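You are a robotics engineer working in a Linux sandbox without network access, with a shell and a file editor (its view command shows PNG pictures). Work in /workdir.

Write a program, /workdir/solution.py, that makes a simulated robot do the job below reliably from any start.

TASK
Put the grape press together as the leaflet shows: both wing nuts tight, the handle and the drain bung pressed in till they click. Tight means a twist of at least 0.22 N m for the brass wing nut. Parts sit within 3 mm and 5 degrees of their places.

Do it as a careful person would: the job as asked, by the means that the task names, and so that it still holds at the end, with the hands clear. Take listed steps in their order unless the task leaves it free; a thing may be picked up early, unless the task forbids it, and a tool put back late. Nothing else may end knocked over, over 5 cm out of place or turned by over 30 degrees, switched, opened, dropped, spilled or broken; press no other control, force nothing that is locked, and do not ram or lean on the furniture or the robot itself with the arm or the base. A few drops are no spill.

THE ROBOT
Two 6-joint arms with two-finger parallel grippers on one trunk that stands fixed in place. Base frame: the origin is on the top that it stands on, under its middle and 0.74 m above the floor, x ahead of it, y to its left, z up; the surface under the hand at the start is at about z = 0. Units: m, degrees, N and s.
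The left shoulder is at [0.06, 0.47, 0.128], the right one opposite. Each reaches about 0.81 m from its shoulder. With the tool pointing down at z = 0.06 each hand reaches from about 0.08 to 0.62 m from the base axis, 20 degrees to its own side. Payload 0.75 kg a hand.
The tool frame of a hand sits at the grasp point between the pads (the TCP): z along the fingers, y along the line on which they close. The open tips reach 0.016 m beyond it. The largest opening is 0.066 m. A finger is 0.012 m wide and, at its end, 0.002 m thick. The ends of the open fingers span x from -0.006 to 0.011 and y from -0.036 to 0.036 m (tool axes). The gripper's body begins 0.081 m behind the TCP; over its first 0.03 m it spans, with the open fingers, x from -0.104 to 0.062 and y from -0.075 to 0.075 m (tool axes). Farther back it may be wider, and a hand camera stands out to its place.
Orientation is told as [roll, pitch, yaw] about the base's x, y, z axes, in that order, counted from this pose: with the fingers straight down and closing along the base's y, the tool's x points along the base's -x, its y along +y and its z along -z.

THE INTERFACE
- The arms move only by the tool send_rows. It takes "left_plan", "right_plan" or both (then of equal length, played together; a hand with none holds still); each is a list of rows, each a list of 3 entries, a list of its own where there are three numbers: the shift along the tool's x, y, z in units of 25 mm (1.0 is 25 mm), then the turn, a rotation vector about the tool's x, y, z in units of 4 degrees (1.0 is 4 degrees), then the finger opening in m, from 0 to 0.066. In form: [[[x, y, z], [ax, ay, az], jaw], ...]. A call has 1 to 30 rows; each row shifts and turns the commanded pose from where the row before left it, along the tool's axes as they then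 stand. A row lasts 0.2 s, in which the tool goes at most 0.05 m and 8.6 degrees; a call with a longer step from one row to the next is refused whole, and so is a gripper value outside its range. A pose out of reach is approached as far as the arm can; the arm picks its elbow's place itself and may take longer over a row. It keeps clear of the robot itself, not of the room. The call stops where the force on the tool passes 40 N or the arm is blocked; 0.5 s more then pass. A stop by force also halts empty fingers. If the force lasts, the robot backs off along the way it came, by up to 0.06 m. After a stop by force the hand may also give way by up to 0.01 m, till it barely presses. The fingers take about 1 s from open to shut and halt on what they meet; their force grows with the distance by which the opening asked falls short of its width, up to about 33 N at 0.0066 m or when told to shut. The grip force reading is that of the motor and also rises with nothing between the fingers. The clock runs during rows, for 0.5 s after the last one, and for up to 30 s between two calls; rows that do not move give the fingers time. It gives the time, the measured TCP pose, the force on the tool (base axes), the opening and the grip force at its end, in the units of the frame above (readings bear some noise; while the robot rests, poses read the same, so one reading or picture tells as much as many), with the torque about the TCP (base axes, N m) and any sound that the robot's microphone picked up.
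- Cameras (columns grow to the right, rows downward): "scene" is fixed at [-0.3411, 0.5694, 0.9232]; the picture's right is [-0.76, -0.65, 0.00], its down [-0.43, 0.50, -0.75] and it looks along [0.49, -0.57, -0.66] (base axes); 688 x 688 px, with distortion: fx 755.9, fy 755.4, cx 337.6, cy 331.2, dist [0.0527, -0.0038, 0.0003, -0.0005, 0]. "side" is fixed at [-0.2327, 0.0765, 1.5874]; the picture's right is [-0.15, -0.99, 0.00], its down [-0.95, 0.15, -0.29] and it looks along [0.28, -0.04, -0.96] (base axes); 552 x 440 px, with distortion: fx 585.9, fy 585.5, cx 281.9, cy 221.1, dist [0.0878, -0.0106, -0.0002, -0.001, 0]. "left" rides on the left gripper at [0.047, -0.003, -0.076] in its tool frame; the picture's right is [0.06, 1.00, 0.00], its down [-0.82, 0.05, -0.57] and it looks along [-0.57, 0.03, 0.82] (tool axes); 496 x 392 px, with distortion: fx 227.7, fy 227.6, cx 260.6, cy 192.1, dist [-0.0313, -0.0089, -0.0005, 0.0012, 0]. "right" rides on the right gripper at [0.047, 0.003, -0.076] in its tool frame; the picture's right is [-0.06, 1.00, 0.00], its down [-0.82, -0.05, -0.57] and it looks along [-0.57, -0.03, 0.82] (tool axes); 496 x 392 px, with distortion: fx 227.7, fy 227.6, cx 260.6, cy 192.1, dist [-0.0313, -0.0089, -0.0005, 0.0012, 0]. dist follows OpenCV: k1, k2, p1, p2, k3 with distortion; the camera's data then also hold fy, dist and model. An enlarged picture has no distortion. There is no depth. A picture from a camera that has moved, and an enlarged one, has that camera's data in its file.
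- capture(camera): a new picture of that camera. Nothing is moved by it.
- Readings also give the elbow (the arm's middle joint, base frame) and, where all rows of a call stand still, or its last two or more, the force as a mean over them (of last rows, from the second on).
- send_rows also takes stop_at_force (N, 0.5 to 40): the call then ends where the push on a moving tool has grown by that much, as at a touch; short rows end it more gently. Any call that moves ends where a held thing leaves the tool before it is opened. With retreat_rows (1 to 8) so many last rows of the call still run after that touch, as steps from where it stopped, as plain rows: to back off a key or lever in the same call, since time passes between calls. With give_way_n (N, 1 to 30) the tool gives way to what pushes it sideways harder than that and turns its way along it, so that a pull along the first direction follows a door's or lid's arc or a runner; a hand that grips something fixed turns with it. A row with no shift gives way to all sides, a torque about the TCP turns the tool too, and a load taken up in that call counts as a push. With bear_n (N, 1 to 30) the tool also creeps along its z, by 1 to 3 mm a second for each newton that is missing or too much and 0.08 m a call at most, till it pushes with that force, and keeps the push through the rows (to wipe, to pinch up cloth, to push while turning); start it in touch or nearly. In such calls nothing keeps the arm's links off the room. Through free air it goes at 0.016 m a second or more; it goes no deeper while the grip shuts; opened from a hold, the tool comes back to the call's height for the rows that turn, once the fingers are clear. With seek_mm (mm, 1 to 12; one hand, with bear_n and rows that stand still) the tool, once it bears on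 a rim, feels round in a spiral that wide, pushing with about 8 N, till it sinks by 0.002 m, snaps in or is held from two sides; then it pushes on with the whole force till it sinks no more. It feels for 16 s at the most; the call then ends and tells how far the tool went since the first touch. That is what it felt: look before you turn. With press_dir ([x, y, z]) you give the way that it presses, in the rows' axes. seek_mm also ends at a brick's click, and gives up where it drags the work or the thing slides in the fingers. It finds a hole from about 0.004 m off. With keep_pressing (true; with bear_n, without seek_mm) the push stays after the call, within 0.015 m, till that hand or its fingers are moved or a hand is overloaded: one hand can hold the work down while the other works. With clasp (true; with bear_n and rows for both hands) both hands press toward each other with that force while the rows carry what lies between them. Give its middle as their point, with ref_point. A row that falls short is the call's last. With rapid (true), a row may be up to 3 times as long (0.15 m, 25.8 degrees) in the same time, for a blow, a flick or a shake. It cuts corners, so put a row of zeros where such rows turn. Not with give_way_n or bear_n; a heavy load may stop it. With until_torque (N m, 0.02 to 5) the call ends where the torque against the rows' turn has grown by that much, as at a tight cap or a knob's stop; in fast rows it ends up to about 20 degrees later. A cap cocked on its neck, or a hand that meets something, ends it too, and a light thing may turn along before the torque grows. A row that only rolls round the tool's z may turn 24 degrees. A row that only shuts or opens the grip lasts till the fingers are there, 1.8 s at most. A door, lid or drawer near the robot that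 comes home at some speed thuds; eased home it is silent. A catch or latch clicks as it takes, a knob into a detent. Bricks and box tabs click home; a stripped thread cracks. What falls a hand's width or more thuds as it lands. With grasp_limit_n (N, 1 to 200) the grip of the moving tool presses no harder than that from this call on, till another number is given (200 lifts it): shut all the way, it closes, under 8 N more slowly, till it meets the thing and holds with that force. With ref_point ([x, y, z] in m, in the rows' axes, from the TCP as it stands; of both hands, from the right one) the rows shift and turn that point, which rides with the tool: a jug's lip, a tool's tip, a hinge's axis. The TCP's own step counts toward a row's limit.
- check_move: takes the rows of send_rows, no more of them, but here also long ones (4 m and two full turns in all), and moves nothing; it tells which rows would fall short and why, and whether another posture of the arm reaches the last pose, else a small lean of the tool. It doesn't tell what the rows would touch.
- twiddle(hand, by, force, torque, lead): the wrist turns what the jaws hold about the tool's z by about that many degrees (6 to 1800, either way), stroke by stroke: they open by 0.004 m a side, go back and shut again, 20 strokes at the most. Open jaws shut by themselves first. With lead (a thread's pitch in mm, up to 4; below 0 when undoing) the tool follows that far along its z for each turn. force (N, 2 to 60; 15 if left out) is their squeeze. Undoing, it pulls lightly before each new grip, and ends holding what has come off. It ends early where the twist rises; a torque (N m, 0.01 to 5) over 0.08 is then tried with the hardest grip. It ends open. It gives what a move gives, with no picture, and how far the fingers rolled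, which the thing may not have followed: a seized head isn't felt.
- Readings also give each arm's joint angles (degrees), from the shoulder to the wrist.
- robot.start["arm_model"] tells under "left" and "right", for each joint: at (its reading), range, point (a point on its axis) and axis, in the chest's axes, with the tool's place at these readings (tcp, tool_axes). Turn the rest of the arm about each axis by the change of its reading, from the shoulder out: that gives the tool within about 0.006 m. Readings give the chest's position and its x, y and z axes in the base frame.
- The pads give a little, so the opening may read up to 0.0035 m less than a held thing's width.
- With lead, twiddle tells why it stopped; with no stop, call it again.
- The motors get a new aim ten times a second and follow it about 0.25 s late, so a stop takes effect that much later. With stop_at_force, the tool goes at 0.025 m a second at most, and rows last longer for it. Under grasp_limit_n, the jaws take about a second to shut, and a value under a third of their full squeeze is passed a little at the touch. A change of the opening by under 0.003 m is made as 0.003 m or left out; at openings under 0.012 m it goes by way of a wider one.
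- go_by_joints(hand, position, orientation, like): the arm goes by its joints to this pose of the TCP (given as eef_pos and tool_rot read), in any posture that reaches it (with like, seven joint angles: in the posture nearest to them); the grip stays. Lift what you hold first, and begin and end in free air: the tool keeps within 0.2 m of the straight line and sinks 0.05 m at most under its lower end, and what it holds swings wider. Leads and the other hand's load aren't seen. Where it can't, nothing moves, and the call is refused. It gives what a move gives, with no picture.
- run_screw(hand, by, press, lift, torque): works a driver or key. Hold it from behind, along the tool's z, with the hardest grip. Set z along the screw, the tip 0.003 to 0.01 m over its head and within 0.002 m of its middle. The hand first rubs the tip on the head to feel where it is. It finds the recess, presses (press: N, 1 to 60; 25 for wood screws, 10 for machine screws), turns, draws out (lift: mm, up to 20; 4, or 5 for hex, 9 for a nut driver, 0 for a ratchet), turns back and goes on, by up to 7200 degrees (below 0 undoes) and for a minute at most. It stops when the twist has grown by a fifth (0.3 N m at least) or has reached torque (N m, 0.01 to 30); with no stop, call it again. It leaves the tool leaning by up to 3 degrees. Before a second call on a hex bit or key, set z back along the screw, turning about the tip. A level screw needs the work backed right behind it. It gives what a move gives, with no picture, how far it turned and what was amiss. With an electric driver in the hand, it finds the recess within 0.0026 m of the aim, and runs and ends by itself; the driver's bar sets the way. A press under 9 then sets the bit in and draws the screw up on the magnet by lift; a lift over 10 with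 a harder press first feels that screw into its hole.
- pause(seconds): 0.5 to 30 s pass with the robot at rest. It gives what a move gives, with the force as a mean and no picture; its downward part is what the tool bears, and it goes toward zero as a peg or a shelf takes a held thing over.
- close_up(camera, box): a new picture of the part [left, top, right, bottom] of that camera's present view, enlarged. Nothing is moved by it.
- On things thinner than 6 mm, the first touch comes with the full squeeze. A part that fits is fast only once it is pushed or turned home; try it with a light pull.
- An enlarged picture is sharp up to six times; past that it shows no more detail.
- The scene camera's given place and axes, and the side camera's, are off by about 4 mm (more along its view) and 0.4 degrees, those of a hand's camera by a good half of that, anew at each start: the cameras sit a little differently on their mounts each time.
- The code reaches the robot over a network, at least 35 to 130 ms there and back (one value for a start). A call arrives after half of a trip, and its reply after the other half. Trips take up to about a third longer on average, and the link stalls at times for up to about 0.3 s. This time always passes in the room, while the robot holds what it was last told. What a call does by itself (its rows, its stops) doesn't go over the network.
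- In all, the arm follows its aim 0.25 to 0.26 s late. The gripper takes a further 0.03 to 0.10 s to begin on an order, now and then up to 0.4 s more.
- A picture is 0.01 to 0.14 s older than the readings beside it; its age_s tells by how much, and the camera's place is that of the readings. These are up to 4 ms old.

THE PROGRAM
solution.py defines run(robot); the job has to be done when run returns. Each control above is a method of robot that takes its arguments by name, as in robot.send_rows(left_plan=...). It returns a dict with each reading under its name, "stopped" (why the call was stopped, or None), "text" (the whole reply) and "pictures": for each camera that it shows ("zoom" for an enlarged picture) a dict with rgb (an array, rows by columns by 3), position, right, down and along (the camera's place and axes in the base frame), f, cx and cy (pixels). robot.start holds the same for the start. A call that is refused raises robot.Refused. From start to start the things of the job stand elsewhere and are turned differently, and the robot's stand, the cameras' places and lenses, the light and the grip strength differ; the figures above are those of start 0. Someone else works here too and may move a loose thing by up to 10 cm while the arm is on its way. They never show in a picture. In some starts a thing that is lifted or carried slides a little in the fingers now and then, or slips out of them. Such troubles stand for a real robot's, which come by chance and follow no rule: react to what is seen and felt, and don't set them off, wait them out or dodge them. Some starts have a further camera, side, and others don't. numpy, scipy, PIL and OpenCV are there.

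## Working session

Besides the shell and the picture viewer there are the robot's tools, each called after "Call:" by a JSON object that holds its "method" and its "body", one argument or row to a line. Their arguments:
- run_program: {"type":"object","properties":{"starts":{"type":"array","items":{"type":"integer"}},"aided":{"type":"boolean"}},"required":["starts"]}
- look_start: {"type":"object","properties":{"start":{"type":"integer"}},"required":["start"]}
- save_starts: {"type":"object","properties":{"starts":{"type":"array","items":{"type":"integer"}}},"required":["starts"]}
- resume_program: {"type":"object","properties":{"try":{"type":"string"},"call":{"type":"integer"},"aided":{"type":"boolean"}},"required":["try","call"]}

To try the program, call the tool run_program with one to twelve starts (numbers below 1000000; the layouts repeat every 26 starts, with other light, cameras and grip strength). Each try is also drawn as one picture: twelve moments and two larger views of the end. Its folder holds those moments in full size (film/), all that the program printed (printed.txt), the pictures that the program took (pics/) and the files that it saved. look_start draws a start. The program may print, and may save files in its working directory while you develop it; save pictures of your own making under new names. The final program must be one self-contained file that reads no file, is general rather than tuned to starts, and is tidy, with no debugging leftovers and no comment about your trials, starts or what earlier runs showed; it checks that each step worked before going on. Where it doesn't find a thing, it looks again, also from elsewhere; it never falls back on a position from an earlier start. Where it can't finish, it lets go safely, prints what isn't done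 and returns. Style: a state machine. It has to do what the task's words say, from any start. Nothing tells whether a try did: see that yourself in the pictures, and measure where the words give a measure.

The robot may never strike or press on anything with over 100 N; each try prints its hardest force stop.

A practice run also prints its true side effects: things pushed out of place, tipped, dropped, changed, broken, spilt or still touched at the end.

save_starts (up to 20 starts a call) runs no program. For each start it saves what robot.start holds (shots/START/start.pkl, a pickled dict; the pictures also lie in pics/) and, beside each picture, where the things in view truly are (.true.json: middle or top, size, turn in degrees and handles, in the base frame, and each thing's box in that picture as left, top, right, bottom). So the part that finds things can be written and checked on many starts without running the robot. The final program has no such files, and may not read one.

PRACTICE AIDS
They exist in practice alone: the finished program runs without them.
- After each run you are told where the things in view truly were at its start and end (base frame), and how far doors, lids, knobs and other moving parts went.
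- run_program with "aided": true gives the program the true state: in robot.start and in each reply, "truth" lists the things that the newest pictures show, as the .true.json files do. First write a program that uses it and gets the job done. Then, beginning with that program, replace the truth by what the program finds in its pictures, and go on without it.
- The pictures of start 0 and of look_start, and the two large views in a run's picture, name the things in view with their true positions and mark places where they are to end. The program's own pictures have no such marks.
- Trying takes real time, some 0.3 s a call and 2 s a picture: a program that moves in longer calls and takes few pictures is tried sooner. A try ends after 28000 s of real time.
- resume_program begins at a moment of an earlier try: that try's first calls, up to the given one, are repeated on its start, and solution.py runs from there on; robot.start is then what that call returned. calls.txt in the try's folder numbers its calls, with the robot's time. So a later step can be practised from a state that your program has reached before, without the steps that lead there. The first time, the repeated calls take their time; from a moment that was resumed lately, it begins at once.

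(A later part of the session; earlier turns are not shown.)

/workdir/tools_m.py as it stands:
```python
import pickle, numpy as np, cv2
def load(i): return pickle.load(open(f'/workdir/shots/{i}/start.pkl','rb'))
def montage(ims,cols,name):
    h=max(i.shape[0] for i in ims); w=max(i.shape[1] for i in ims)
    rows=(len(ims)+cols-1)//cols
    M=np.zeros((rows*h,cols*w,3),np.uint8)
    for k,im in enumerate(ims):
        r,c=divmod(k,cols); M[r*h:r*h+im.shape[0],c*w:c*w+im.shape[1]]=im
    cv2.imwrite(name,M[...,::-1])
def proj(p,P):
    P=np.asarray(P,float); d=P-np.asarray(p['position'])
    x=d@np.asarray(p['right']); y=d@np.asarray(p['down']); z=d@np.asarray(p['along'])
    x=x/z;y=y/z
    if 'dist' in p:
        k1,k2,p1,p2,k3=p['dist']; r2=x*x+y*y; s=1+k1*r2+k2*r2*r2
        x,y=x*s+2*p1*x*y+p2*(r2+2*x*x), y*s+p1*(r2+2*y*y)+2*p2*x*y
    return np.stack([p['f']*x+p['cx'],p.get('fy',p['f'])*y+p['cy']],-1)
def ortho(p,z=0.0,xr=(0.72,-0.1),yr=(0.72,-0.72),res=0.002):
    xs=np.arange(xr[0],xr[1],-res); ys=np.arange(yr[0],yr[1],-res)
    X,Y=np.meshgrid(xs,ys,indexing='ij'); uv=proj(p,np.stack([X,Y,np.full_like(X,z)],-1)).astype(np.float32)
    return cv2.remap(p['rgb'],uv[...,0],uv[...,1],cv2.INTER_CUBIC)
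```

Call:
{"method": "run_program", "body": {
  "starts": [341,343,345,347,350,352,354,357,360,362]
}}

```text
start 341: the program ran to its end; ended at 1560 s after 844 calls; force stops 0; side effects: none; picture: runs/061_start341/film.png
truly, at the start (base frame, m): oak stave middle [0.1, 0.126, 0.066], turned -87.0 degrees; oak stave middle [0.152, 0.129, 0.066], turned -87.0 degrees; oak stave middle [0.103, 0.08, 0.066], turned -87.0 degrees; oak stave middle [0.154, 0.083, 0.066], turned -87.0 degrees; oak stave middle [0.105, 0.034, 0.066], turned -87.0 degrees; oak stave middle [0.157, 0.037, 0.066], turned -87.0 degrees; oak stave middle [0.217, -0.283, 0.066], turned -90.0 degrees; oak stave middle [0.269, -0.283, 0.066], turned -90.0 degrees; oak stave middle [0.217, -0.329, 0.066], turned -90.0 degrees; oak stave middle [0.269, -0.329, 0.066], turned -90.0 degrees; oak stave middle [0.217, -0.375, 0.066], turned -90.0 degrees; oak stave middle [0.269, -0.375, 0.066], turned -90.0 degrees; black eared hoop middle [0.413, 0.118, 0.008], turned -92.0 degrees; tinned top hoop middle [0.403, -0.277, 0.01], turned -145.0 degrees; press follower middle [0.547, -0.471, 0.042], turned -140.0 degrees; red press beam middle [0.218, -0.048, 0.044], turned -7.0 degrees
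truly, at the end (base frame, m): oak stave middle [0.239, -0.085, 0.07], turned -15.0 degrees; oak stave middle [0.254, -0.141, 0.07], turned -135.0 degrees; oak stave middle [0.239, -0.115, 0.07], turned 15.0 degrees; oak stave middle [0.31, -0.044, 0.07], turned -105.0 degrees; oak stave middle [0.336, -0.141, 0.07], turned -45.0 degrees; oak stave middle [0.28, -0.044, 0.07], turned -75.0 degrees; oak stave middle [0.254, -0.059, 0.07], turned -45.0 degrees; oak stave middle [0.28, -0.156, 0.07], turned -105.0 degrees; oak stave middle [0.31, -0.156, 0.07], turned -75.0 degrees; oak stave middle [0.351, -0.115, 0.07], turned -15.0 degrees; oak stave middle [0.336, -0.059, 0.07], turned -135.0 degrees; oak stave middle [0.351, -0.085, 0.07], turned 15.0 degrees; black eared hoop middle [0.294, -0.1, 0.07], turned -90.0 degrees; tinned top hoop middle [0.295, -0.1, 0.121], turned 22.0 degrees; press follower middle [0.294, -0.101, 0.072], turned -140.0 degrees; red press beam middle [0.295, -0.1, 0.163], turned -90.0 degrees

start 343: the program ran to its end; ended at 1695 s after 904 calls; force stops 0; side effects: none; picture: runs/061_start343/film.png
truly, at the start (base frame, m): oak stave middle [0.153, 0.087, 0.066], turned -77.0 degrees; oak stave middle [0.203, 0.098, 0.066], turned -77.0 degrees; oak stave middle [0.163, 0.042, 0.066], turned -77.0 degrees; oak stave middle [0.213, 0.053, 0.066], turned -77.0 degrees; oak stave middle [0.173, -0.003, 0.066], turned -77.0 degrees; oak stave middle [0.223, 0.008, 0.066], turned -77.0 degrees; oak stave middle [0.113, -0.206, 0.066], turned -76.0 degrees; oak stave middle [0.163, -0.194, 0.066], turned -76.0 degrees; oak stave middle [0.124, -0.251, 0.066], turned -76.0 degrees; oak stave middle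 [0.174, -0.238, 0.066], turned -76.0 degrees; oak stave middle [0.134, -0.295, 0.066], turned -76.0 degrees; oak stave middle [0.185, -0.283, 0.066], turned -76.0 degrees; black eared hoop middle [0.416, 0.011, 0.008], turned -96.0 degrees; tinned top hoop middle [0.367, -0.323, 0.01], turned -56.0 degrees; press follower middle [0.461, -0.523, 0.042], turned 69.0 degrees; red press beam middle [0.336, 0.325, 0.056], turned -22.0 degrees
truly, at the end (base frame, m): oak stave middle [0.28, -0.156, 0.07], turned 75.0 degrees; oak stave middle [0.31, -0.044, 0.07], turned -105.0 degrees; oak stave middle [0.254, -0.059, 0.07], turned -44.0 degrees; oak stave middle [0.28, -0.044, 0.07], turned -75.0 degrees; oak stave middle [0.351, -0.115, 0.07], turned -15.0 degrees; oak stave middle [0.351, -0.085, 0.07], turned 15.0 degrees; oak stave middle [0.239, -0.115, 0.07], turned -166.0 degrees; oak stave middle [0.336, -0.141, 0.07], turned -45.0 degrees; oak stave middle [0.254, -0.141, 0.07], turned -135.0 degrees; oak stave middle [0.239, -0.085, 0.07], turned -14.0 degrees; oak stave middle [0.336, -0.059, 0.07], turned -135.0 degrees; oak stave middle [0.31, -0.156, 0.07], turned -75.0 degrees; black eared hoop middle [0.294, -0.1, 0.07], turned -90.0 degrees; tinned top hoop middle [0.297, -0.1, 0.121], turned -98.0 degrees; press follower middle [0.295, -0.1, 0.072], turned 68.0 degrees; red press beam middle [0.295, -0.099, 0.163], turned 90.0 degrees
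Setback in take: the handle lies another way

start 345: the program ran to its end; ended at 1737 s after 931 calls; force stops 0; side effects: none; picture: runs/061_start345/film.png
truly, at the start (base frame, m): oak stave middle [0.234, 0.266, 0.066], turned -93.0 degrees; oak stave middle [0.286, 0.264, 0.066], turned -93.0 degrees; oak stave middle [0.232, 0.22, 0.066], turned -93.0 degrees; oak stave middle [0.284, 0.218, 0.066], turned -93.0 degrees; oak stave middle [0.23, 0.174, 0.066], turned -93.0 degrees; oak stave middle [0.282, 0.172, 0.066], turned -93.0 degrees; oak stave middle [0.134, -0.135, 0.066], turned -121.0 degrees; oak stave middle [0.179, -0.162, 0.066], turned -121.0 degrees; oak stave middle [0.111, -0.175, 0.066], turned -121.0 degrees; oak stave middle [0.155, -0.202, 0.066], turned -121.0 degrees; oak stave middle [0.087, -0.215, 0.066], turned -121.0 degrees; oak stave middle [0.132, -0.241, 0.066], turned -121.0 degrees; black eared hoop middle [0.395, 0.165, 0.008], turned -90.0 degrees; tinned top hoop middle [0.335, -0.287, 0.01], turned -79.0 degrees; press follower middle [0.528, -0.386, 0.042], turned 101.0 degrees; red press beam middle [0.145, 0.112, 0.044], turned -101.0 degrees
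truly, at the end (base frame, m): oak stave middle [0.254, -0.009, 0.07], turned 135.0 degrees; oak stave middle [0.239, -0.035, 0.07], turned 165.0 degrees; oak stave middle [0.28, 0.006, 0.07], turned -75.0 degrees; oak stave middle [0.239, -0.065, 0.07], turned -165.0 degrees; oak stave middle [0.254, -0.091, 0.07], turned -136.0 degrees; oak stave middle [0.336, -0.009, 0.07], turned -135.0 degrees; oak stave middle [0.31, 0.006, 0.07], turned -105.0 degrees; oak stave middle [0.28, -0.106, 0.07], turned -105.0 degrees; oak stave middle [0.31, -0.107, 0.07], turned 105.0 degrees; oak stave middle [0.351, -0.035, 0.07], turned 15.0 degrees; oak stave middle [0.351, -0.065, 0.07], turned -15.0 degrees; oak stave middle [0.336, -0.091, 0.07], turned -45.0 degrees; black eared hoop middle [0.295, -0.051, 0.07], turned -90.0 degrees; tinned top hoop middle [0.296, -0.05, 0.121], turned 143.0 degrees; press follower middle [0.294, -0.052, 0.072], turned 161.0 degrees; red press beam middle [0.295, -0.051, 0.163], turned 90.0 degrees
Setback in start_thread: stopped in row 3 (right hand): the held thing

start 347: the program ran to its end; ended at 1805 s after 934 calls; force stops 0; side effects: none; picture: runs/061_start347/film.png
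truly, at the start (base frame, m): oak stave middle [0.211, 0.38, 0.066], turned -128.0 degrees; oak stave middle [0.252, 0.348, 0.066], turned -128.0 degrees; oak stave middle [0.183, 0.344, 0.066], turned -128.0 degrees; oak stave middle [0.224, 0.312, 0.066], turned -128.0 degrees; oak stave middle [0.154, 0.308, 0.066], turned -128.0 degrees; oak stave middle [0.195, 0.276, 0.066], turned -128.0 degrees; oak stave middle [0.231, -0.091, 0.066], turned -85.0 degrees; oak stave middle [0.283, -0.087, 0.066], turned -85.0 degrees; oak stave middle [0.235, -0.137, 0.066], turned -85.0 degrees; oak stave middle [0.287, -0.133, 0.066], turned -85.0 degrees; oak stave middle [0.239, -0.183, 0.066], turned -85.0 degrees; oak stave middle [0.291, -0.179, 0.066], turned -85.0 degrees; black eared hoop middle [0.398, 0.295, 0.008], turned 84.0 degrees; tinned top hoop middle [0.432, -0.198, 0.01], turned 178.0 degrees; press follower middle [0.483, -0.352, 0.042], turned -107.0 degrees; red press beam middle [0.396, 0.468, 0.044], turned -89.0 degrees
truly, at the end (base frame, m): oak stave middle [0.336, 0.141, 0.07], turned -135.0 degrees; oak stave middle [0.31, 0.044, 0.07], turned 105.0 degrees; oak stave middle [0.351, 0.115, 0.07], turned -165.0 degrees; oak stave middle [0.254, 0.059, 0.07], turned -135.0 degrees; oak stave middle [0.336, 0.059, 0.07], turned -45.0 degrees; oak stave middle [0.28, 0.156, 0.07], turned -75.0 degrees; oak stave middle [0.28, 0.044, 0.07], turned -105.0 degrees; oak stave middle [0.254, 0.141, 0.07], turned -45.0 degrees; oak stave middle [0.31, 0.156, 0.07], turned 75.0 degrees; oak stave middle [0.239, 0.115, 0.07], turned -15.0 degrees; oak stave middle [0.239, 0.085, 0.07], turned 15.0 degrees; oak stave middle [0.351, 0.085, 0.07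], turned -15.0 degrees; black eared hoop middle [0.295, 0.1, 0.07], turned 90.0 degrees; tinned top hoop middle [0.296, 0.1, 0.121], turned -46.0 degrees; press follower middle [0.294, 0.1, 0.072], turned -28.0 degrees; red press beam middle [0.295, 0.1, 0.163], turned -90.0 degrees
Setback in take: the follower is not where it was
Setback in take: the wing nut lies another way

start 350: the program ran to its end; ended at 1781 s after 943 calls; force stops 0; side effects: none; picture: runs/061_start350/film.png
truly, at the start (base frame, m): oak stave middle [0.184, 0.194, 0.066], turned -102.0 degrees; oak stave middle [0.235, 0.183, 0.066], turned -102.0 degrees; oak stave middle [0.174, 0.149, 0.066], turned -102.0 degrees; oak stave middle [0.225, 0.138, 0.066], turned -102.0 degrees; oak stave middle [0.165, 0.104, 0.066], turned -102.0 degrees; oak stave middle [0.216, 0.093, 0.066], turned -102.0 degrees; oak stave middle [0.172, -0.209, 0.066], turned -85.0 degrees; oak stave middle [0.224, -0.204, 0.066], turned -85.0 degrees; oak stave middle [0.176, -0.255, 0.066], turned -85.0 degrees; oak stave middle [0.228, -0.25, 0.066], turned -85.0 degrees; oak stave middle [0.18, -0.301, 0.066], turned -85.0 degrees; oak stave middle [0.232, -0.296, 0.066], turned -85.0 degrees; black eared hoop middle [0.406, 0.079, 0.008], turned -91.0 degrees; tinned top hoop middle [0.403, -0.221, 0.01], turned -91.0 degrees; press follower middle [0.488, -0.379, 0.042], turned -109.0 degrees; red press beam middle [0.352, 0.099, 0.044], turned -84.0 degrees
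truly, at the end (base frame, m): oak stave middle [0.239, -0.085, 0.07], turned 165.0 degrees; oak stave middle [0.239, -0.115, 0.07], turned -165.0 degrees; oak stave middle [0.28, -0.044, 0.07], turned -75.0 degrees; oak stave middle [0.254, -0.141, 0.07], turned -135.0 degrees; oak stave middle [0.28, -0.156, 0.07], turned 75.0 degrees; oak stave middle [0.31, -0.044, 0.07], turned -105.0 degrees; oak stave middle [0.336, -0.141, 0.07], turned -45.0 degrees; oak stave middle [0.254, -0.059, 0.07], turned -45.0 degrees; oak stave middle [0.336, -0.059, 0.07], turned 45.0 degrees; oak stave middle [0.351, -0.085, 0.07], turned 15.0 degrees; oak stave middle [0.31, -0.156, 0.07], turned -75.0 degrees; oak stave middle [0.351, -0.115, 0.07], turned -15.0 degrees; black eared hoop middle [0.295, -0.101, 0.07], turned -90.0 degrees; tinned top hoop middle [0.295, -0.099, 0.121], turned 44.0 degrees; press follower middle [0.295, -0.1, 0.072], turned -106.0 degrees; red press beam middle [0.295, -0.099, 0.163], turned 90.0 degrees
Setback in put_down: stopped in row 7 (left hand): the held thing left
Setback in take: stopped in row 7 (left hand): the held thing left the

start 352: the program ran to its end; ended at 1488 s after 799 calls; force stops 0; side effects: none; picture: runs/061_start352/film.png
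truly, at the start (base frame, m): oak stave middle [0.125, 0.185, 0.066], turned -114.0 degrees; oak stave middle [0.172, 0.164, 0.066], turned -114.0 degrees; oak stave middle [0.106, 0.143, 0.066], turned -114.0 degrees; oak stave middle [0.153, 0.122, 0.066], turned -114.0 degrees; oak stave middle [0.087, 0.101, 0.066], turned -114.0 degrees; oak stave middle [0.134, 0.08, 0.066], turned -114.0 degrees; oak stave middle [0.21, -0.172, 0.066], turned -110.0 degrees; oak stave middle [0.259, -0.19, 0.066], turned -110.0 degrees; oak stave middle [0.194, -0.215, 0.066], turned -110.0 degrees; oak stave middle [0.243, -0.233, 0.066], turned -110.0 degrees; oak stave middle [0.178, -0.259, 0.066], turned -110.0 degrees; oak stave middle [0.227, -0.276, 0.066], turned -110.0 degrees; black eared hoop middle [0.395, 0.215, 0.008], turned -90.0 degrees; tinned top hoop middle [0.434, -0.188, 0.01], turned -1.0 degrees; press follower middle [0.407, -0.439, 0.042], turned 76.0 degrees; red press beam middle [0.355, 0.115, 0.044], turned -73.0 degrees
truly, at the end (base frame, m): oak stave middle [0.31, 0.056, 0.07], turned -105.0 degrees; oak stave middle [0.239, -0.015, 0.07], turned -165.0 degrees; oak stave middle [0.254, 0.041, 0.07], turned -45.0 degrees; oak stave middle [0.28, 0.056, 0.07], turned -75.0 degrees; oak stave middle [0.254, -0.041, 0.07], turned 45.0 degrees; oak stave middle [0.336, 0.041, 0.07], turned -134.0 degrees; oak stave middle [0.28, -0.056, 0.07], turned -105.0 degrees; oak stave middle [0.351, 0.015, 0.07], turned 15.0 degrees; oak stave middle [0.31, -0.056, 0.07], turned 105.0 degrees; oak stave middle [0.351, -0.015, 0.07], turned -15.0 degrees; oak stave middle [0.336, -0.041, 0.07], turned -45.0 degrees; oak stave middle [0.239, 0.015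, 0.07], turned -15.0 degrees; black eared hoop middle [0.295, 0.0, 0.07], turned -90.0 degrees; tinned top hoop middle [0.296, 0.0, 0.121], turned -60.0 degrees; press follower middle [0.296, 0.001, 0.072], turned 151.0 degrees; red press beam middle [0.294, -0.001, 0.163], turned -90.0 degrees

start 354: the program ran to its end; ended at 990 s after 430 calls; force stops 0; side effects: none; picture: runs/061_start354/film.png
truly, at the start (base frame, m): oak stave middle [0.179, 0.321, 0.066], turned -106.0 degrees; oak stave middle [0.229, 0.307, 0.066], turned -106.0 degrees; oak stave middle [0.166, 0.277, 0.066], turned -106.0 degrees; oak stave middle [0.216, 0.262, 0.066], turned -106.0 degrees; oak stave middle [0.153, 0.233, 0.066], turned -106.0 degrees; oak stave middle [0.203, 0.218, 0.066], turned -106.0 degrees; oak stave middle [0.246, -0.1, 0.066], turned -129.0 degrees; oak stave middle [0.286, -0.133, 0.066], turned -129.0 degrees; oak stave middle [0.217, -0.136, 0.066], turned -129.0 degrees; oak stave middle [0.257, -0.169, 0.066], turned -129.0 degrees; oak stave middle [0.188, -0.171, 0.066], turned -129.0 degrees; oak stave middle [0.228, -0.204, 0.066], turned -129.0 degrees; black eared hoop middle [0.402, 0.25, 0.008], turned 106.0 degrees; tinned top hoop middle [0.428, -0.059, 0.01], turned -94.0 degrees; press follower middle [0.429, -0.213, 0.042], turned -88.0 degrees; red press beam middle [0.475, 0.536, 0.044], turned -87.0 degrees
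truly, at the end (base frame, m): oak stave middle [0.31, 0.156, 0.07], turned -105.0 degrees; oak stave middle [0.336, 0.059, 0.07], turned 135.0 degrees; oak stave middle [0.31, 0.044, 0.07], turned -75.0 degrees; oak stave middle [0.351, 0.085, 0.07], turned 165.0 degrees; oak stave middle [0.351, 0.115, 0.07], turned 15.0 degrees; oak stave middle [0.336, 0.141, 0.07], turned -135.0 degrees; oak stave middle [0.254, 0.059, 0.07], turned -135.0 degrees; oak stave middle [0.28, 0.044, 0.07], turned -105.0 degrees; oak stave middle [0.28, 0.156, 0.07], turned -75.0 degrees; oak stave middle [0.239, 0.115, 0.07], turned -15.0 degrees; oak stave middle [0.254, 0.141, 0.07], turned -46.0 degrees; oak stave middle [0.239, 0.085, 0.07], turned 15.0 degrees; black eared hoop middle [0.295, 0.1, 0.07], turned 90.0 degrees; tinned top hoop middle [0.488, 0.022, 0.01], turned 85.0 degrees; press follower middle [0.429, -0.213, 0.042], turned -88.0 degrees; red press beam middle [0.475, 0.536, 0.044], turned -87.0 degrees
Setback in insert: stopped in row 12 (left hand): the held thing left 
Setback in take: no free path for the top hoop
Setback in take: no free path for the top hoop
Setback in take: no free path for the top hoop
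Setback in take: no free path for the top hoop
Setback in take: no free path for the top hoop
Setback in take: no free path for the top hoop
Setback in take: no free path for the top hoop
Setback in take: no free path for the top hoop
Setback in take: no free path for the top hoop
Setback in take: no free path for the top hoop
Setback in take: no free path for the top hoop
Setback in take: no free path for the top hoop
Setback in take: no free path for the top hoop
Setback in take: no free path for the top hoop
Setback in take: no free path for the top hoop
Not done: top hoop
Not done: follower
Not done: beam
Not done: left wing nut
Not done: right wing nut
Not done: handle
Not done: bung

start 357: the program ran to its end; ended at 2842 s after 1534 calls; force stops 0; side effects: none; picture: runs/061_start357/film.png
truly, at the start (base frame, m): oak stave middle [0.176, 0.321, 0.066], turned -115.0 degrees; oak stave middle [0.223, 0.299, 0.066], turned -115.0 degrees; oak stave middle [0.156, 0.279, 0.066], turned -115.0 degrees; oak stave middle [0.203, 0.257, 0.066], turned -115.0 degrees; oak stave middle [0.137, 0.238, 0.066], turned -115.0 degrees; oak stave middle [0.184, 0.215, 0.066], turned -115.0 degrees; oak stave middle [0.178, -0.082, 0.066], turned -104.0 degrees; oak stave middle [0.228, -0.094, 0.066], turned -104.0 degrees; oak stave middle [0.167, -0.126, 0.066], turned -104.0 degrees; oak stave middle [0.217, -0.139, 0.066], turned -104.0 degrees; oak stave middle [0.156, -0.171, 0.066], turned -104.0 degrees; oak stave middle [0.207, -0.183, 0.066], turned -104.0 degrees; black eared hoop middle [0.419, 0.257, 0.008], turned 86.0 degrees; tinned top hoop middle [0.355, -0.163, 0.01], turned -84.0 degrees; press follower middle [0.335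, -0.331, 0.042], turned 84.0 degrees; red press beam middle [0.487, 0.424, 0.044], turned -176.0 degrees
truly, at the end (base frame, m): oak stave middle [0.336, 0.059, 0.07], turned -45.0 degrees; oak stave middle [0.336, 0.141, 0.07], turned -135.0 degrees; oak stave middle [0.31, 0.044, 0.07], turned -75.0 degrees; oak stave middle [0.254, 0.059, 0.07], turned -135.0 degrees; oak stave middle [0.351, 0.115, 0.07], turned 15.0 degrees; oak stave middle [0.254, 0.141, 0.07], turned -45.0 degrees; oak stave middle [0.31, 0.156, 0.07], turned 75.0 degrees; oak stave middle [0.28, 0.156, 0.07], turned -75.0 degrees; oak stave middle [0.28, 0.044, 0.07], turned -105.0 degrees; oak stave middle [0.351, 0.085, 0.07], turned -15.0 degrees; oak stave middle [0.239, 0.115, 0.07], turned -15.0 degrees; oak stave middle [0.239, 0.085, 0.07], turned 15.0 degrees; black eared hoop middle [0.295, 0.101, 0.07], turned 90.0 degrees; tinned top hoop middle [0.294, 0.099, 0.121], turned 112.0 degrees; press follower middle [0.295, 0.1, 0.072], turned 98.0 degrees; red press beam middle [0.295, 0.099, 0.163], turned -90.0 degrees
Setback in take: the hand does not get to the stave
Setback in insert: the stave 3 does not go in
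Setback in press: no free path
Setback in press: no free path
Setback in insert: stopped in row 6 (right hand): the held thing left 
Setback in take: the bung is not where it was

start 360: the program ran to its end; ended at 1851 s after 983 calls; force stops 1, the hardest at 40 N; side effects: none; picture: runs/061_start360/film.png
truly, at the start (base frame, m): oak stave middle [0.127, 0.321, 0.066], turned -79.0 degrees; oak stave middle [0.178, 0.332, 0.066], turned -79.0 degrees; oak stave middle [0.137, 0.276, 0.066], turned -79.0 degrees; oak stave middle [0.188, 0.287, 0.066], turned -79.0 degrees; oak stave middle [0.146, 0.231, 0.066], turned -79.0 degrees; oak stave middle [0.197, 0.241, 0.066], turned -79.0 degrees; oak stave middle [0.227, -0.115, 0.066], turned -86.0 degrees; oak stave middle [0.279, -0.112, 0.066], turned -86.0 degrees; oak stave middle [0.23, -0.161, 0.066], turned -86.0 degrees; oak stave middle [0.282, -0.158, 0.066], turned -86.0 degrees; oak stave middle [0.233, -0.207, 0.066], turned -86.0 degrees; oak stave middle [0.285, -0.203, 0.066], turned -86.0 degrees; black eared hoop middle [0.412, 0.221, 0.008], turned -96.0 degrees; tinned top hoop middle [0.422, -0.086, 0.01], turned 13.0 degrees; press follower middle [0.496, -0.343, 0.042], turned -57.0 degrees; red press beam middle [0.43, 0.23, 0.044], turned -98.0 degrees
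truly, at the end (base frame, m): oak stave middle [0.31, 0.044, 0.07], turned -75.0 degrees; oak stave middle [0.336, 0.06, 0.07], turned -45.0 degrees; oak stave middle [0.351, 0.115, 0.07], turned 15.0 degrees; oak stave middle [0.336, 0.141, 0.07], turned -135.0 degrees; oak stave middle [0.28, 0.156, 0.07], turned -75.0 degrees; oak stave middle [0.254, 0.059, 0.07], turned -135.0 degrees; oak stave middle [0.31, 0.156, 0.07], turned 75.0 degrees; oak stave middle [0.28, 0.044, 0.07], turned -105.0 degrees; oak stave middle [0.254, 0.141, 0.07], turned -45.0 degrees; oak stave middle [0.239, 0.115, 0.07], turned -16.0 degrees; oak stave middle [0.351, 0.085, 0.07], turned 165.0 degrees; oak stave middle [0.239, 0.085, 0.07], turned 14.0 degrees; black eared hoop middle [0.295, 0.101, 0.07], turned -90.0 degrees; tinned top hoop middle [0.296, 0.1, 0.121], turned 44.0 degrees; press follower middle [0.293, 0.1, 0.072], turned -161.0 degrees; red press beam middle [0.295, 0.101, 0.163], turned -90.0 degrees
Setback in take: the wing nut lies another way

start 362: the program ran to its end; ended at 2222 s after 1267 calls; force stops 0; side effects: none; picture: runs/061_start362/film.png
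truly, at the start (base frame, m): oak stave middle [0.175, 0.218, 0.066], turned -91.0 degrees; oak stave middle [0.227, 0.217, 0.066], turned -91.0 degrees; oak stave middle [0.174, 0.172, 0.066], turned -91.0 degrees; oak stave middle [0.226, 0.171, 0.066], turned -91.0 degrees; oak stave middle [0.173, 0.126, 0.066], turned -91.0 degrees; oak stave middle [0.225, 0.125, 0.066], turned -91.0 degrees; oak stave middle [0.138, -0.216, 0.066], turned -84.0 degrees; oak stave middle [0.19, -0.211, 0.066], turned -84.0 degrees; oak stave middle [0.143, -0.262, 0.066], turned -84.0 degrees; oak stave middle [0.195, -0.256, 0.066], turned -84.0 degrees; oak stave middle [0.148, -0.307, 0.066], turned -84.0 degrees; oak stave middle [0.199, -0.302, 0.066], turned -84.0 degrees; black eared hoop middle [0.403, 0.128, 0.008], turned -89.0 degrees; tinned top hoop middle [0.4, -0.267, 0.01], turned -6.0 degrees; press follower middle [0.351, -0.541, 0.042], turned 101.0 degrees; red press beam middle [0.479, 0.348, 0.044], turned -23.0 degrees
truly, at the end (base frame, m): oak stave middle [0.254, -0.009, 0.07], turned 135.0 degrees; oak stave middle [0.239, -0.065, 0.07], turned -165.0 degrees; oak stave middle [0.254, -0.091, 0.07], turned -135.0 degrees; oak stave middle [0.336, -0.009, 0.07], turned -135.0 degrees; oak stave middle [0.31, 0.006, 0.07], turned -105.0 degrees; oak stave middle [0.28, 0.005, 0.07], turned -75.0 degrees; oak stave middle [0.239, -0.035, 0.07], turned -15.0 degrees; oak stave middle [0.28, -0.106, 0.07], turned -105.0 degrees; oak stave middle [0.336, -0.091, 0.07], turned -46.0 degrees; oak stave middle [0.351, -0.065, 0.07], turned -15.0 degrees; oak stave middle [0.351, -0.035, 0.07], turned -165.0 degrees; oak stave middle [0.31, -0.106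, 0.07], turned -75.0 degrees; black eared hoop middle [0.294, -0.049, 0.07], turned -90.0 degrees; tinned top hoop middle [0.295, -0.049, 0.121], turned -56.0 degrees; press follower middle [0.297, -0.05, 0.072], turned 161.0 degrees; red press beam middle [0.295, -0.049, 0.163], turned 90.0 degrees
Setback in insert: the stave 10 does not go in
Setback in take: the wing nut is not where it was
Setback in insert: out of reach
```

```bash
cd /workdir; ls runs | tail -12; cat tmp/endv.py; cat runs/061_start354/printed.txt | head -30
```

```text
060_start333
060_start336
061_start341
061_start343
061_start345
061_start347
061_start350
061_start352
061_start354
061_start357
061_start360
061_start362
import sys,glob,cv2,numpy as np
from tools_m import montage
# endv.py RUN [starts]: end view crop + last nut, handle and bung fits
run=sys.argv[1]; ims=[]
ds=[f'/workdir/runs/{run}_start{s}' for s in sys.argv[2:]] or sorted(glob.glob(f'/workdir/runs/{run}_start*'))
for d in ds:
    f=sorted(glob.glob(d+'/film/*.png'))
    if not f: continue
    im=cv2.imread(f[-1])[...,::-1].astype(int)
    red=(im[...,0]>1.9*im[...,1]+12)&(im[...,0]>1.9*im[...,2]+12)&(abs(im[...,1]-im[...,2])<14)
    b=cv2.blur(red.astype(np.float32),(61,61)); y,x=np.unravel_index(b.argmax(),b.shape)
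    x=np.clip(x,70,im.shape[1]-70); y=np.clip(y-12,70,im.shape[0]-70)
    c=cv2.resize((255*(im[y-70:y+70,x-70:x+70]/255.)**.7).astype(np.uint8),(300,300),interpolation=cv2.INTER_CUBIC)
    cv2.putText(c,d.split('start')[-1],(3,16),0,.55,(0,0,255),2); ims.append(c)
montage(ims,5,'/workdir/tmp/a.png'); print(len(ims))
Setback in insert: stopped in row 12 (left hand): the held thing left 
Setback in take: no free path for the top hoop
Setback in take: no free path for the top hoop
Setback in take: no free path for the top hoop
Setback in take: no free path for the top hoop
Setback in take: no free path for the top hoop
Setback in take: no free path for the top hoop
Setback in take: no free path for the top hoop
Setback in take: no free path for the top hoop
Setback in take: no free path for the top hoop
Setback in take: no free path for the top hoop
Setback in take: no free path for the top hoop
Setback in take: no free path for the top hoop
Setback in take: no free path for the top hoop
Setback in take: no free path for the top hoop
Setback in take: no free path for the top hoop
Not done: top hoop
Not done: follower
Not done: beam
Not done: left wing nut
Not done: right wing nut
Not done: handle
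Not done: bung
```

View /workdir/runs/061_start354/film.png

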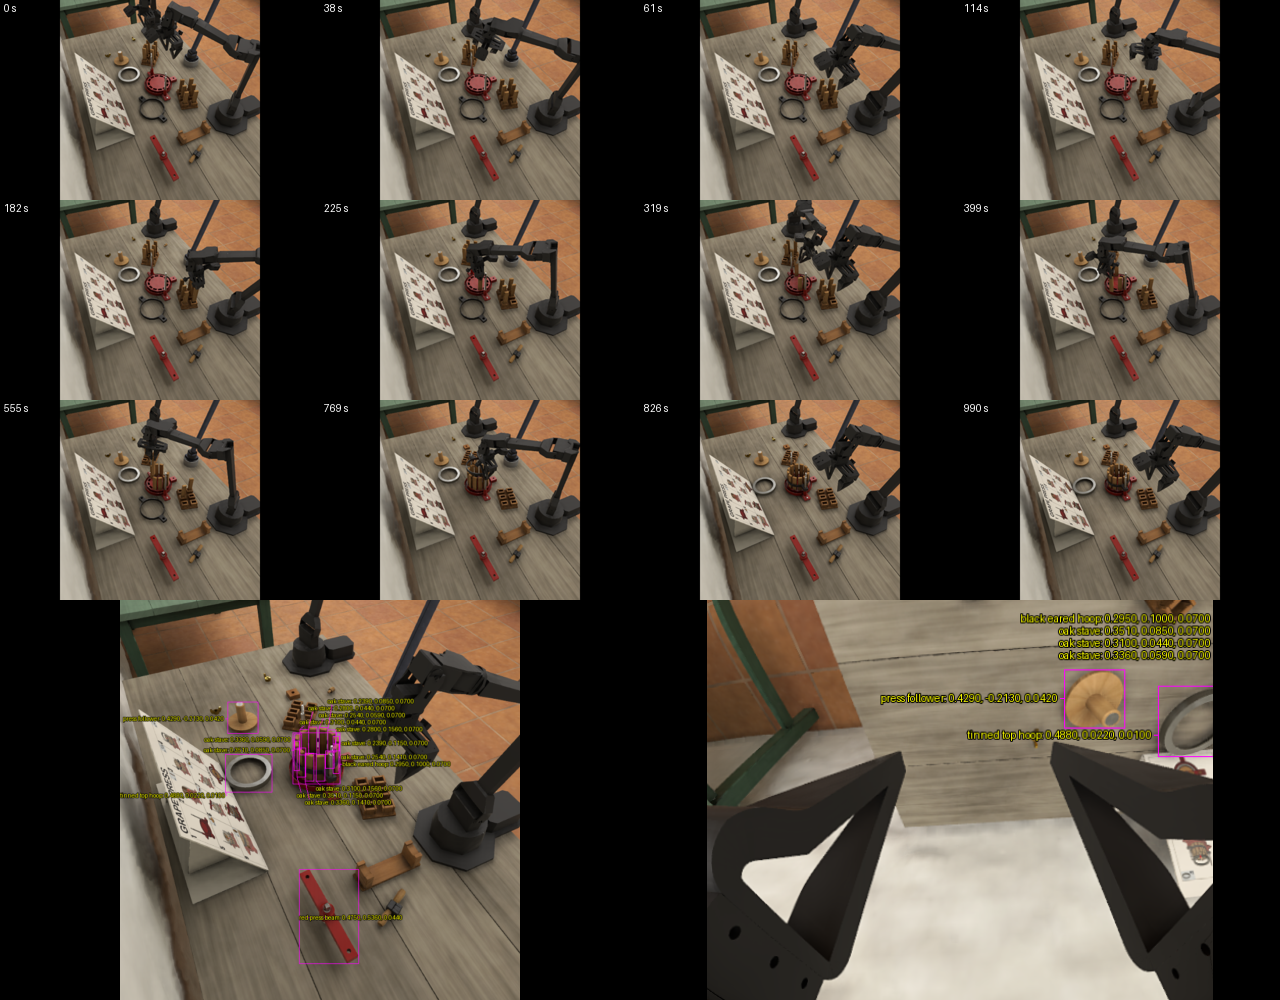

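```bash
cd /workdir; ./py tmp/endv.py 061; ls -la --time-style=full-iso runs/061_start341 runs/061_start362 runs/061_start357 | head -40
```

```text
10
runs/061_start341:
total 1388
drwxr-xr-x   4 agent agent    4096 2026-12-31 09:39:56.744370530 +0000 .
drwxr-xr-x 224 agent agent   12288 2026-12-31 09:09:38.892304089 +0000 ..
-rw-r--r--   1 agent agent   18515 1970-01-01 00:00:00.000000000 +0000 calls.txt
drwxr-xr-x   2 agent agent    4096 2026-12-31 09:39:56.656370527 +0000 film
-rw-r--r--   1 agent agent 1217758 1970-01-01 00:00:00.000000000 +0000 film.png
drwxr-xr-x   2 agent agent   16384 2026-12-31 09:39:14.987251067 +0000 pics
-rw-r--r--   1 agent agent       0 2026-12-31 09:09:39.225453541 +0000 printed.txt
-rw-r--r--   1 agent agent  140034 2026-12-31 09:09:38.900798090 +0000 solution.py

runs/061_start357:
total 1324
drwxr-xr-x   4 agent agent    4096 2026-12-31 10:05:06.100425696 +0000 .
drwxr-xr-x 224 agent agent   12288 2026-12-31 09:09:38.892304089 +0000 ..
-rw-r--r--   1 agent agent   34655 1970-01-01 00:00:00.000000000 +0000 calls.txt
drwxr-xr-x   2 agent agent    4096 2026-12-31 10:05:05.948425690 +0000 film
-rw-r--r--   1 agent agent 1128184 1970-01-01 00:00:00.000000000 +0000 film.png
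drwxr-xr-x   2 agent agent   20480 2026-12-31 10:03:52.877893508 +0000 pics
-rw-r--r--   1 agent agent     277 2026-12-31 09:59:23.652413180 +0000 printed.txt
-rw-r--r--   1 agent agent  140034 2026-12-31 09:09:17.899404762 +0000 solution.py

runs/061_start362:
total 1404
drwxr-xr-x   4 agent agent    4096 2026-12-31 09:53:17.800399808 +0000 .
drwxr-xr-x 224 agent agent   12288 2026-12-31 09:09:38.892304089 +0000 ..
-rw-r--r--   1 agent agent   28345 1970-01-01 00:00:00.000000000 +0000 calls.txt
drwxr-xr-x   2 agent agent    4096 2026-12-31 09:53:17.672399803 +0000 film
-rw-r--r--   1 agent agent 1216863 1970-01-01 00:00:00.000000000 +0000 film.png
drwxr-xr-x   2 agent agent   20480 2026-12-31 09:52:11.405739789 +0000 pics
-rw-r--r--   1 agent agent     129 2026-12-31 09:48:37.729266225 +0000 printed.txt
-rw-r--r--   1 agent agent  140034 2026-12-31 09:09:00.240772684 +0000 solution.py
```

View /workdir/tmp/a.png

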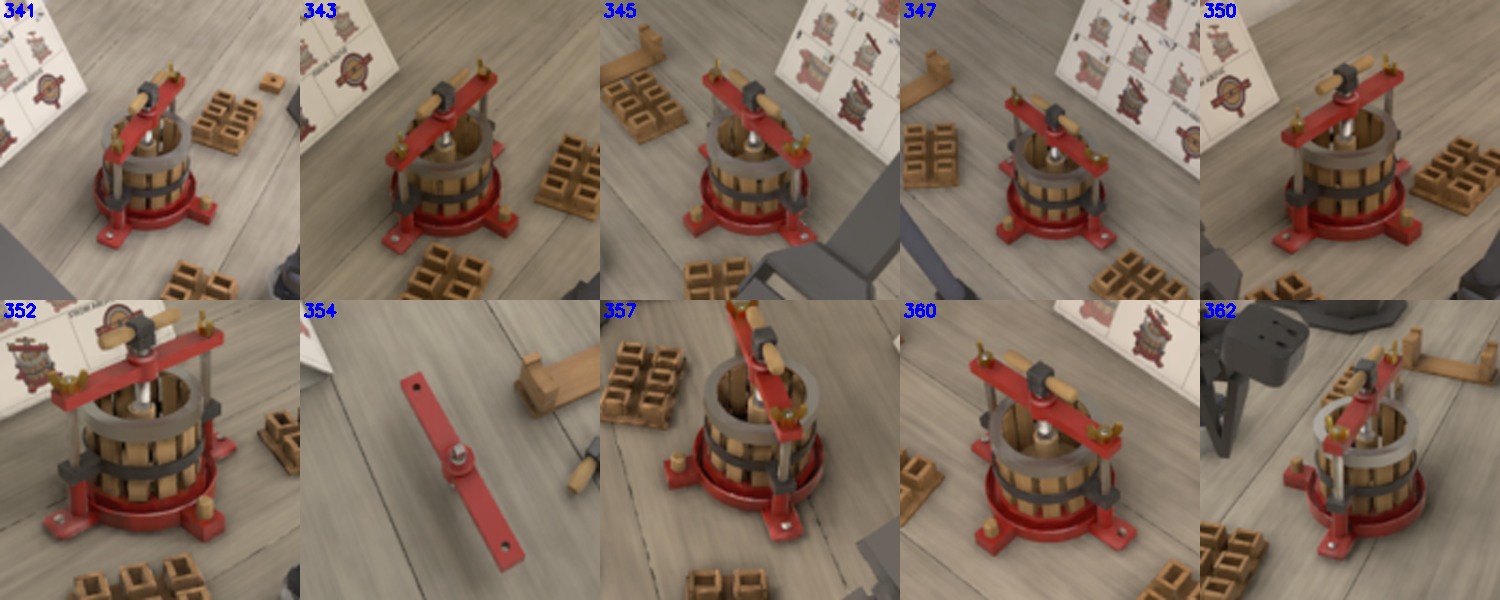

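```bash
cd /workdir; tail -60 runs/061_start341/calls.txt | cut -c1-160; grep -n "click\|until_torque\|twiddle\|TIGHT" solution.py; grep -n "no free path" solution.py; ls src
```

```text
785 1462.3 s send_rows
786 1462.4 s close_up
787 1463.9 s send_rows
788 1463.9 s close_up
789 1466.0 s send_rows
790 1467.5 s send_rows
791 1468.8 s send_rows
792 1470.2 s send_rows
793 1471.6 s send_rows
794 1473.6 s send_rows
795 1475.1 s send_rows
796 1476.9 s send_rows
797 1478.3 s send_rows
798 1479.6 s send_rows
799 1481.0 s send_rows
800 1482.4 s send_rows
801 1484.4 s send_rows
802 1485.7 s send_rows
803 1487.0 s send_rows
804 1488.0 s send_rows
805 1490.0 s send_rows
806 1490.0 s close_up
807 1495.9 s send_rows
808 1497.7 s send_rows
809 1499.5 s send_rows
810 1501.3 s send_rows
811 1502.4 s send_rows
812 1502.5 s close_up
813 1503.8 s send_rows
814 1506.4 s send_rows
815 1507.7 s send_rows
816 1508.5 s send_rows
817 1510.3 s send_rows
818 1511.4 s send_rows
819 1512.6 s send_rows
820 1513.8 s send_rows
821 1515.0 s send_rows
822 1516.1 s send_rows
823 1518.3 s send_rows
824 1520.1 s send_rows
825 1521.8 s send_rows
826 1523.6 s send_rows
827 1524.8 s send_rows
828 1524.9 s close_up
829 1527.3 s send_rows
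830 1531.7 s send_rows
831 1531.8 s close_up
832 1537.0 s send_rows
833 1537.0 s close_up
834 1539.6 s send_rows
835 1541.0 s send_rows
836 1542.5 s send_rows
837 1543.5 s send_rows
838 1544.4 s send_rows
839 1546.4 s send_rows
840 1547.8 s send_rows
841 1551.8 s send_rows
842 1551.8 s close_up
843 1558.7 s send_rows
844 1560.1 s send_rows
507:        self.clicks = kind in (HANDLE, BUNG)
948:        self.clicked, self.dropped, self.adrift, self.daring = False, False, True, 13 * DEG
1033:        self.clicked |= any(line.startswith("heard") and ("snap" in line or "click" in line) for line in reply["text"].splitlines())
2176:TIGHT = 0.22        # N m
2304:        arm.clicked, self.pressings, drifts = False, 0, []
2360:            return arm.clicked or norm((arm.tool @ self.hold - goal)[:3, 3]) < 6.5 * MM
2426:        if not self.seat.clicks:
2441:        if self.pressings < (1 if on_a_stud else 4) and (high > 2.8 * MM or self.seat.clicks and not arm.clicked):
2443:        if high > 2.8 * MM and not arm.clicked:
2534:        arm.clicked, before = self.arm.clicked, part.T
2548:            if self.seat.clicks:
2549:                self.press_to_click(arm, tool, grip.pinch)
2572:    def press_to_click(self, arm, tool, tip):
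2578:            if arm.clicked:
2638:            stopped = arm.roll(min(STROKE, JOINT_MAX[5] - arm.reading[5]), 10 * DEG, until_torque=0.15)
2643:            if twist > TIGHT + 0.04:
2658:            if twists[-1] > 2 * TIGHT or TIGHT < twists[-1] < max(twists[:-1]) + 0.01:
1964:            raise Setback("no free path")
2267:            raise Setback(f"no free path for the {thing.kind.name}")
a_geom.py
b_mesh.py
c_parts.py
d_vision.py
e_arm.py
f_space.py
g_find.py
h_cell.py
i_plan.py
j_hands.py
k_job.py
```

```bash
cd /workdir; sed -n '/^class Job/,$p' solution.py | grep -n "def " | head -100; grep -n "leaflet" solution.py; tail -60 runs/061_start354/calls.txt | cut -c1-100
```

```text
4:    def __init__(self, robot):
10:    def step(self):
18:    def open_seats(self):
22:    def part(self):
26:    def seated_pose(self, part):
33:    def look(self):
46:    def choose(self):
80:    def take(self):
93:    def errand(self):
97:    def has_slid(self):
103:    def put_down(self):
119:    def insert(self):
144:    def replan(self):
155:    def lower(self, arm, seat, goal, aside):
183:    def slide_beam_on(self, arm, goal):
197:    def pass_gate(self, arm, seat, gate):
217:    def plug(self, arm, seat, goal, aside):
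221:        def touch(T):
236:    def lean_on(self, arm, force):
242:    def release(self):
250:    def refit_in_seat(self, arm, part):
254:    def check(self):
269:    def finish(self):
275:    def align(self):
286:    def view_from_above(self):
290:        def cost(arm, q):
297:    def see_lean(self, arm, q):
308:    def centre(self):
334:    def way_to_press(self, part):
346:    def press(self):
380:    def push_down(self, arm, tool, tip, depth):
392:    def press_to_click(self, arm, tool, tip):
403:    def start_thread(self):
418:    def over_nut(self, arm, nut):
429:    def reach_nut(self):
436:    def screw(self):
472:    def tighten(self, arm):
484:    def recover(self):
508:    def set_aside(self):
530:    def search(self):
551:    def likely_poses(self, kind, area):
564:    def confirm(self, thing, poses):
585:    def stop(self):
599:def run(robot):
484:def leaflet_kind():
486:    return Kind("leaflet", [block(2, 421, 0, 292, PAPER).moved(R=slope[:3, :3])],
492:LEAFLET = leaflet_kind()
371 743.5 s send_rows
372 748.3 s send_rows
373 748.4 s close_up
374 750.0 s send_rows
375 750.0 s capture
376 751.8 s send_rows
377 753.1 s send_rows
378 754.5 s send_rows
379 756.3 s send_rows
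380 756.4 s close_up
381 758.5 s send_rows
382 760.2 s send_rows
383 762.1 s send_rows
384 762.1 s close_up
385 768.9 s send_rows
386 769.0 s close_up
387 771.1 s send_rows
388 772.9 s send_rows
389 773.0 s close_up
390 774.8 s send_rows
391 776.0 s send_rows
392 777.0 s send_rows
393 778.9 s send_rows
394 779.0 s close_up
395 782.2 s send_rows
396 788.6 s send_rows
397 788.7 s close_up
398 791.2 s send_rows
399 792.6 s send_rows
400 794.0 s send_rows
401 795.4 s send_rows
402 796.6 s send_rows
403 798.6 s send_rows
404 802.4 s send_rows
405 803.2 s go_by_joints
406 804.0 s send_rows
407 806.2 s send_rows
408 809.4 s send_rows
409 810.9 s send_rows
410 813.8 s send_rows
411 813.9 s capture
412 816.1 s send_rows
413 816.2 s capture
414 818.3 s send_rows
415 818.4 s capture
416 820.7 s send_rows
417 820.8 s capture
418 824.4 s send_rows
419 825.8 s send_rows
420 825.9 s capture
421 826.2 s capture
422 830.5 s send_rows
423 830.6 s close_up
424 834.6 s send_rows
425 866.8 s send_rows
426 898.6 s send_rows
427 930.2 s send_rows
428 956.3 s send_rows
429 988.3 s send_rows
430 989.7 s send_rows
```

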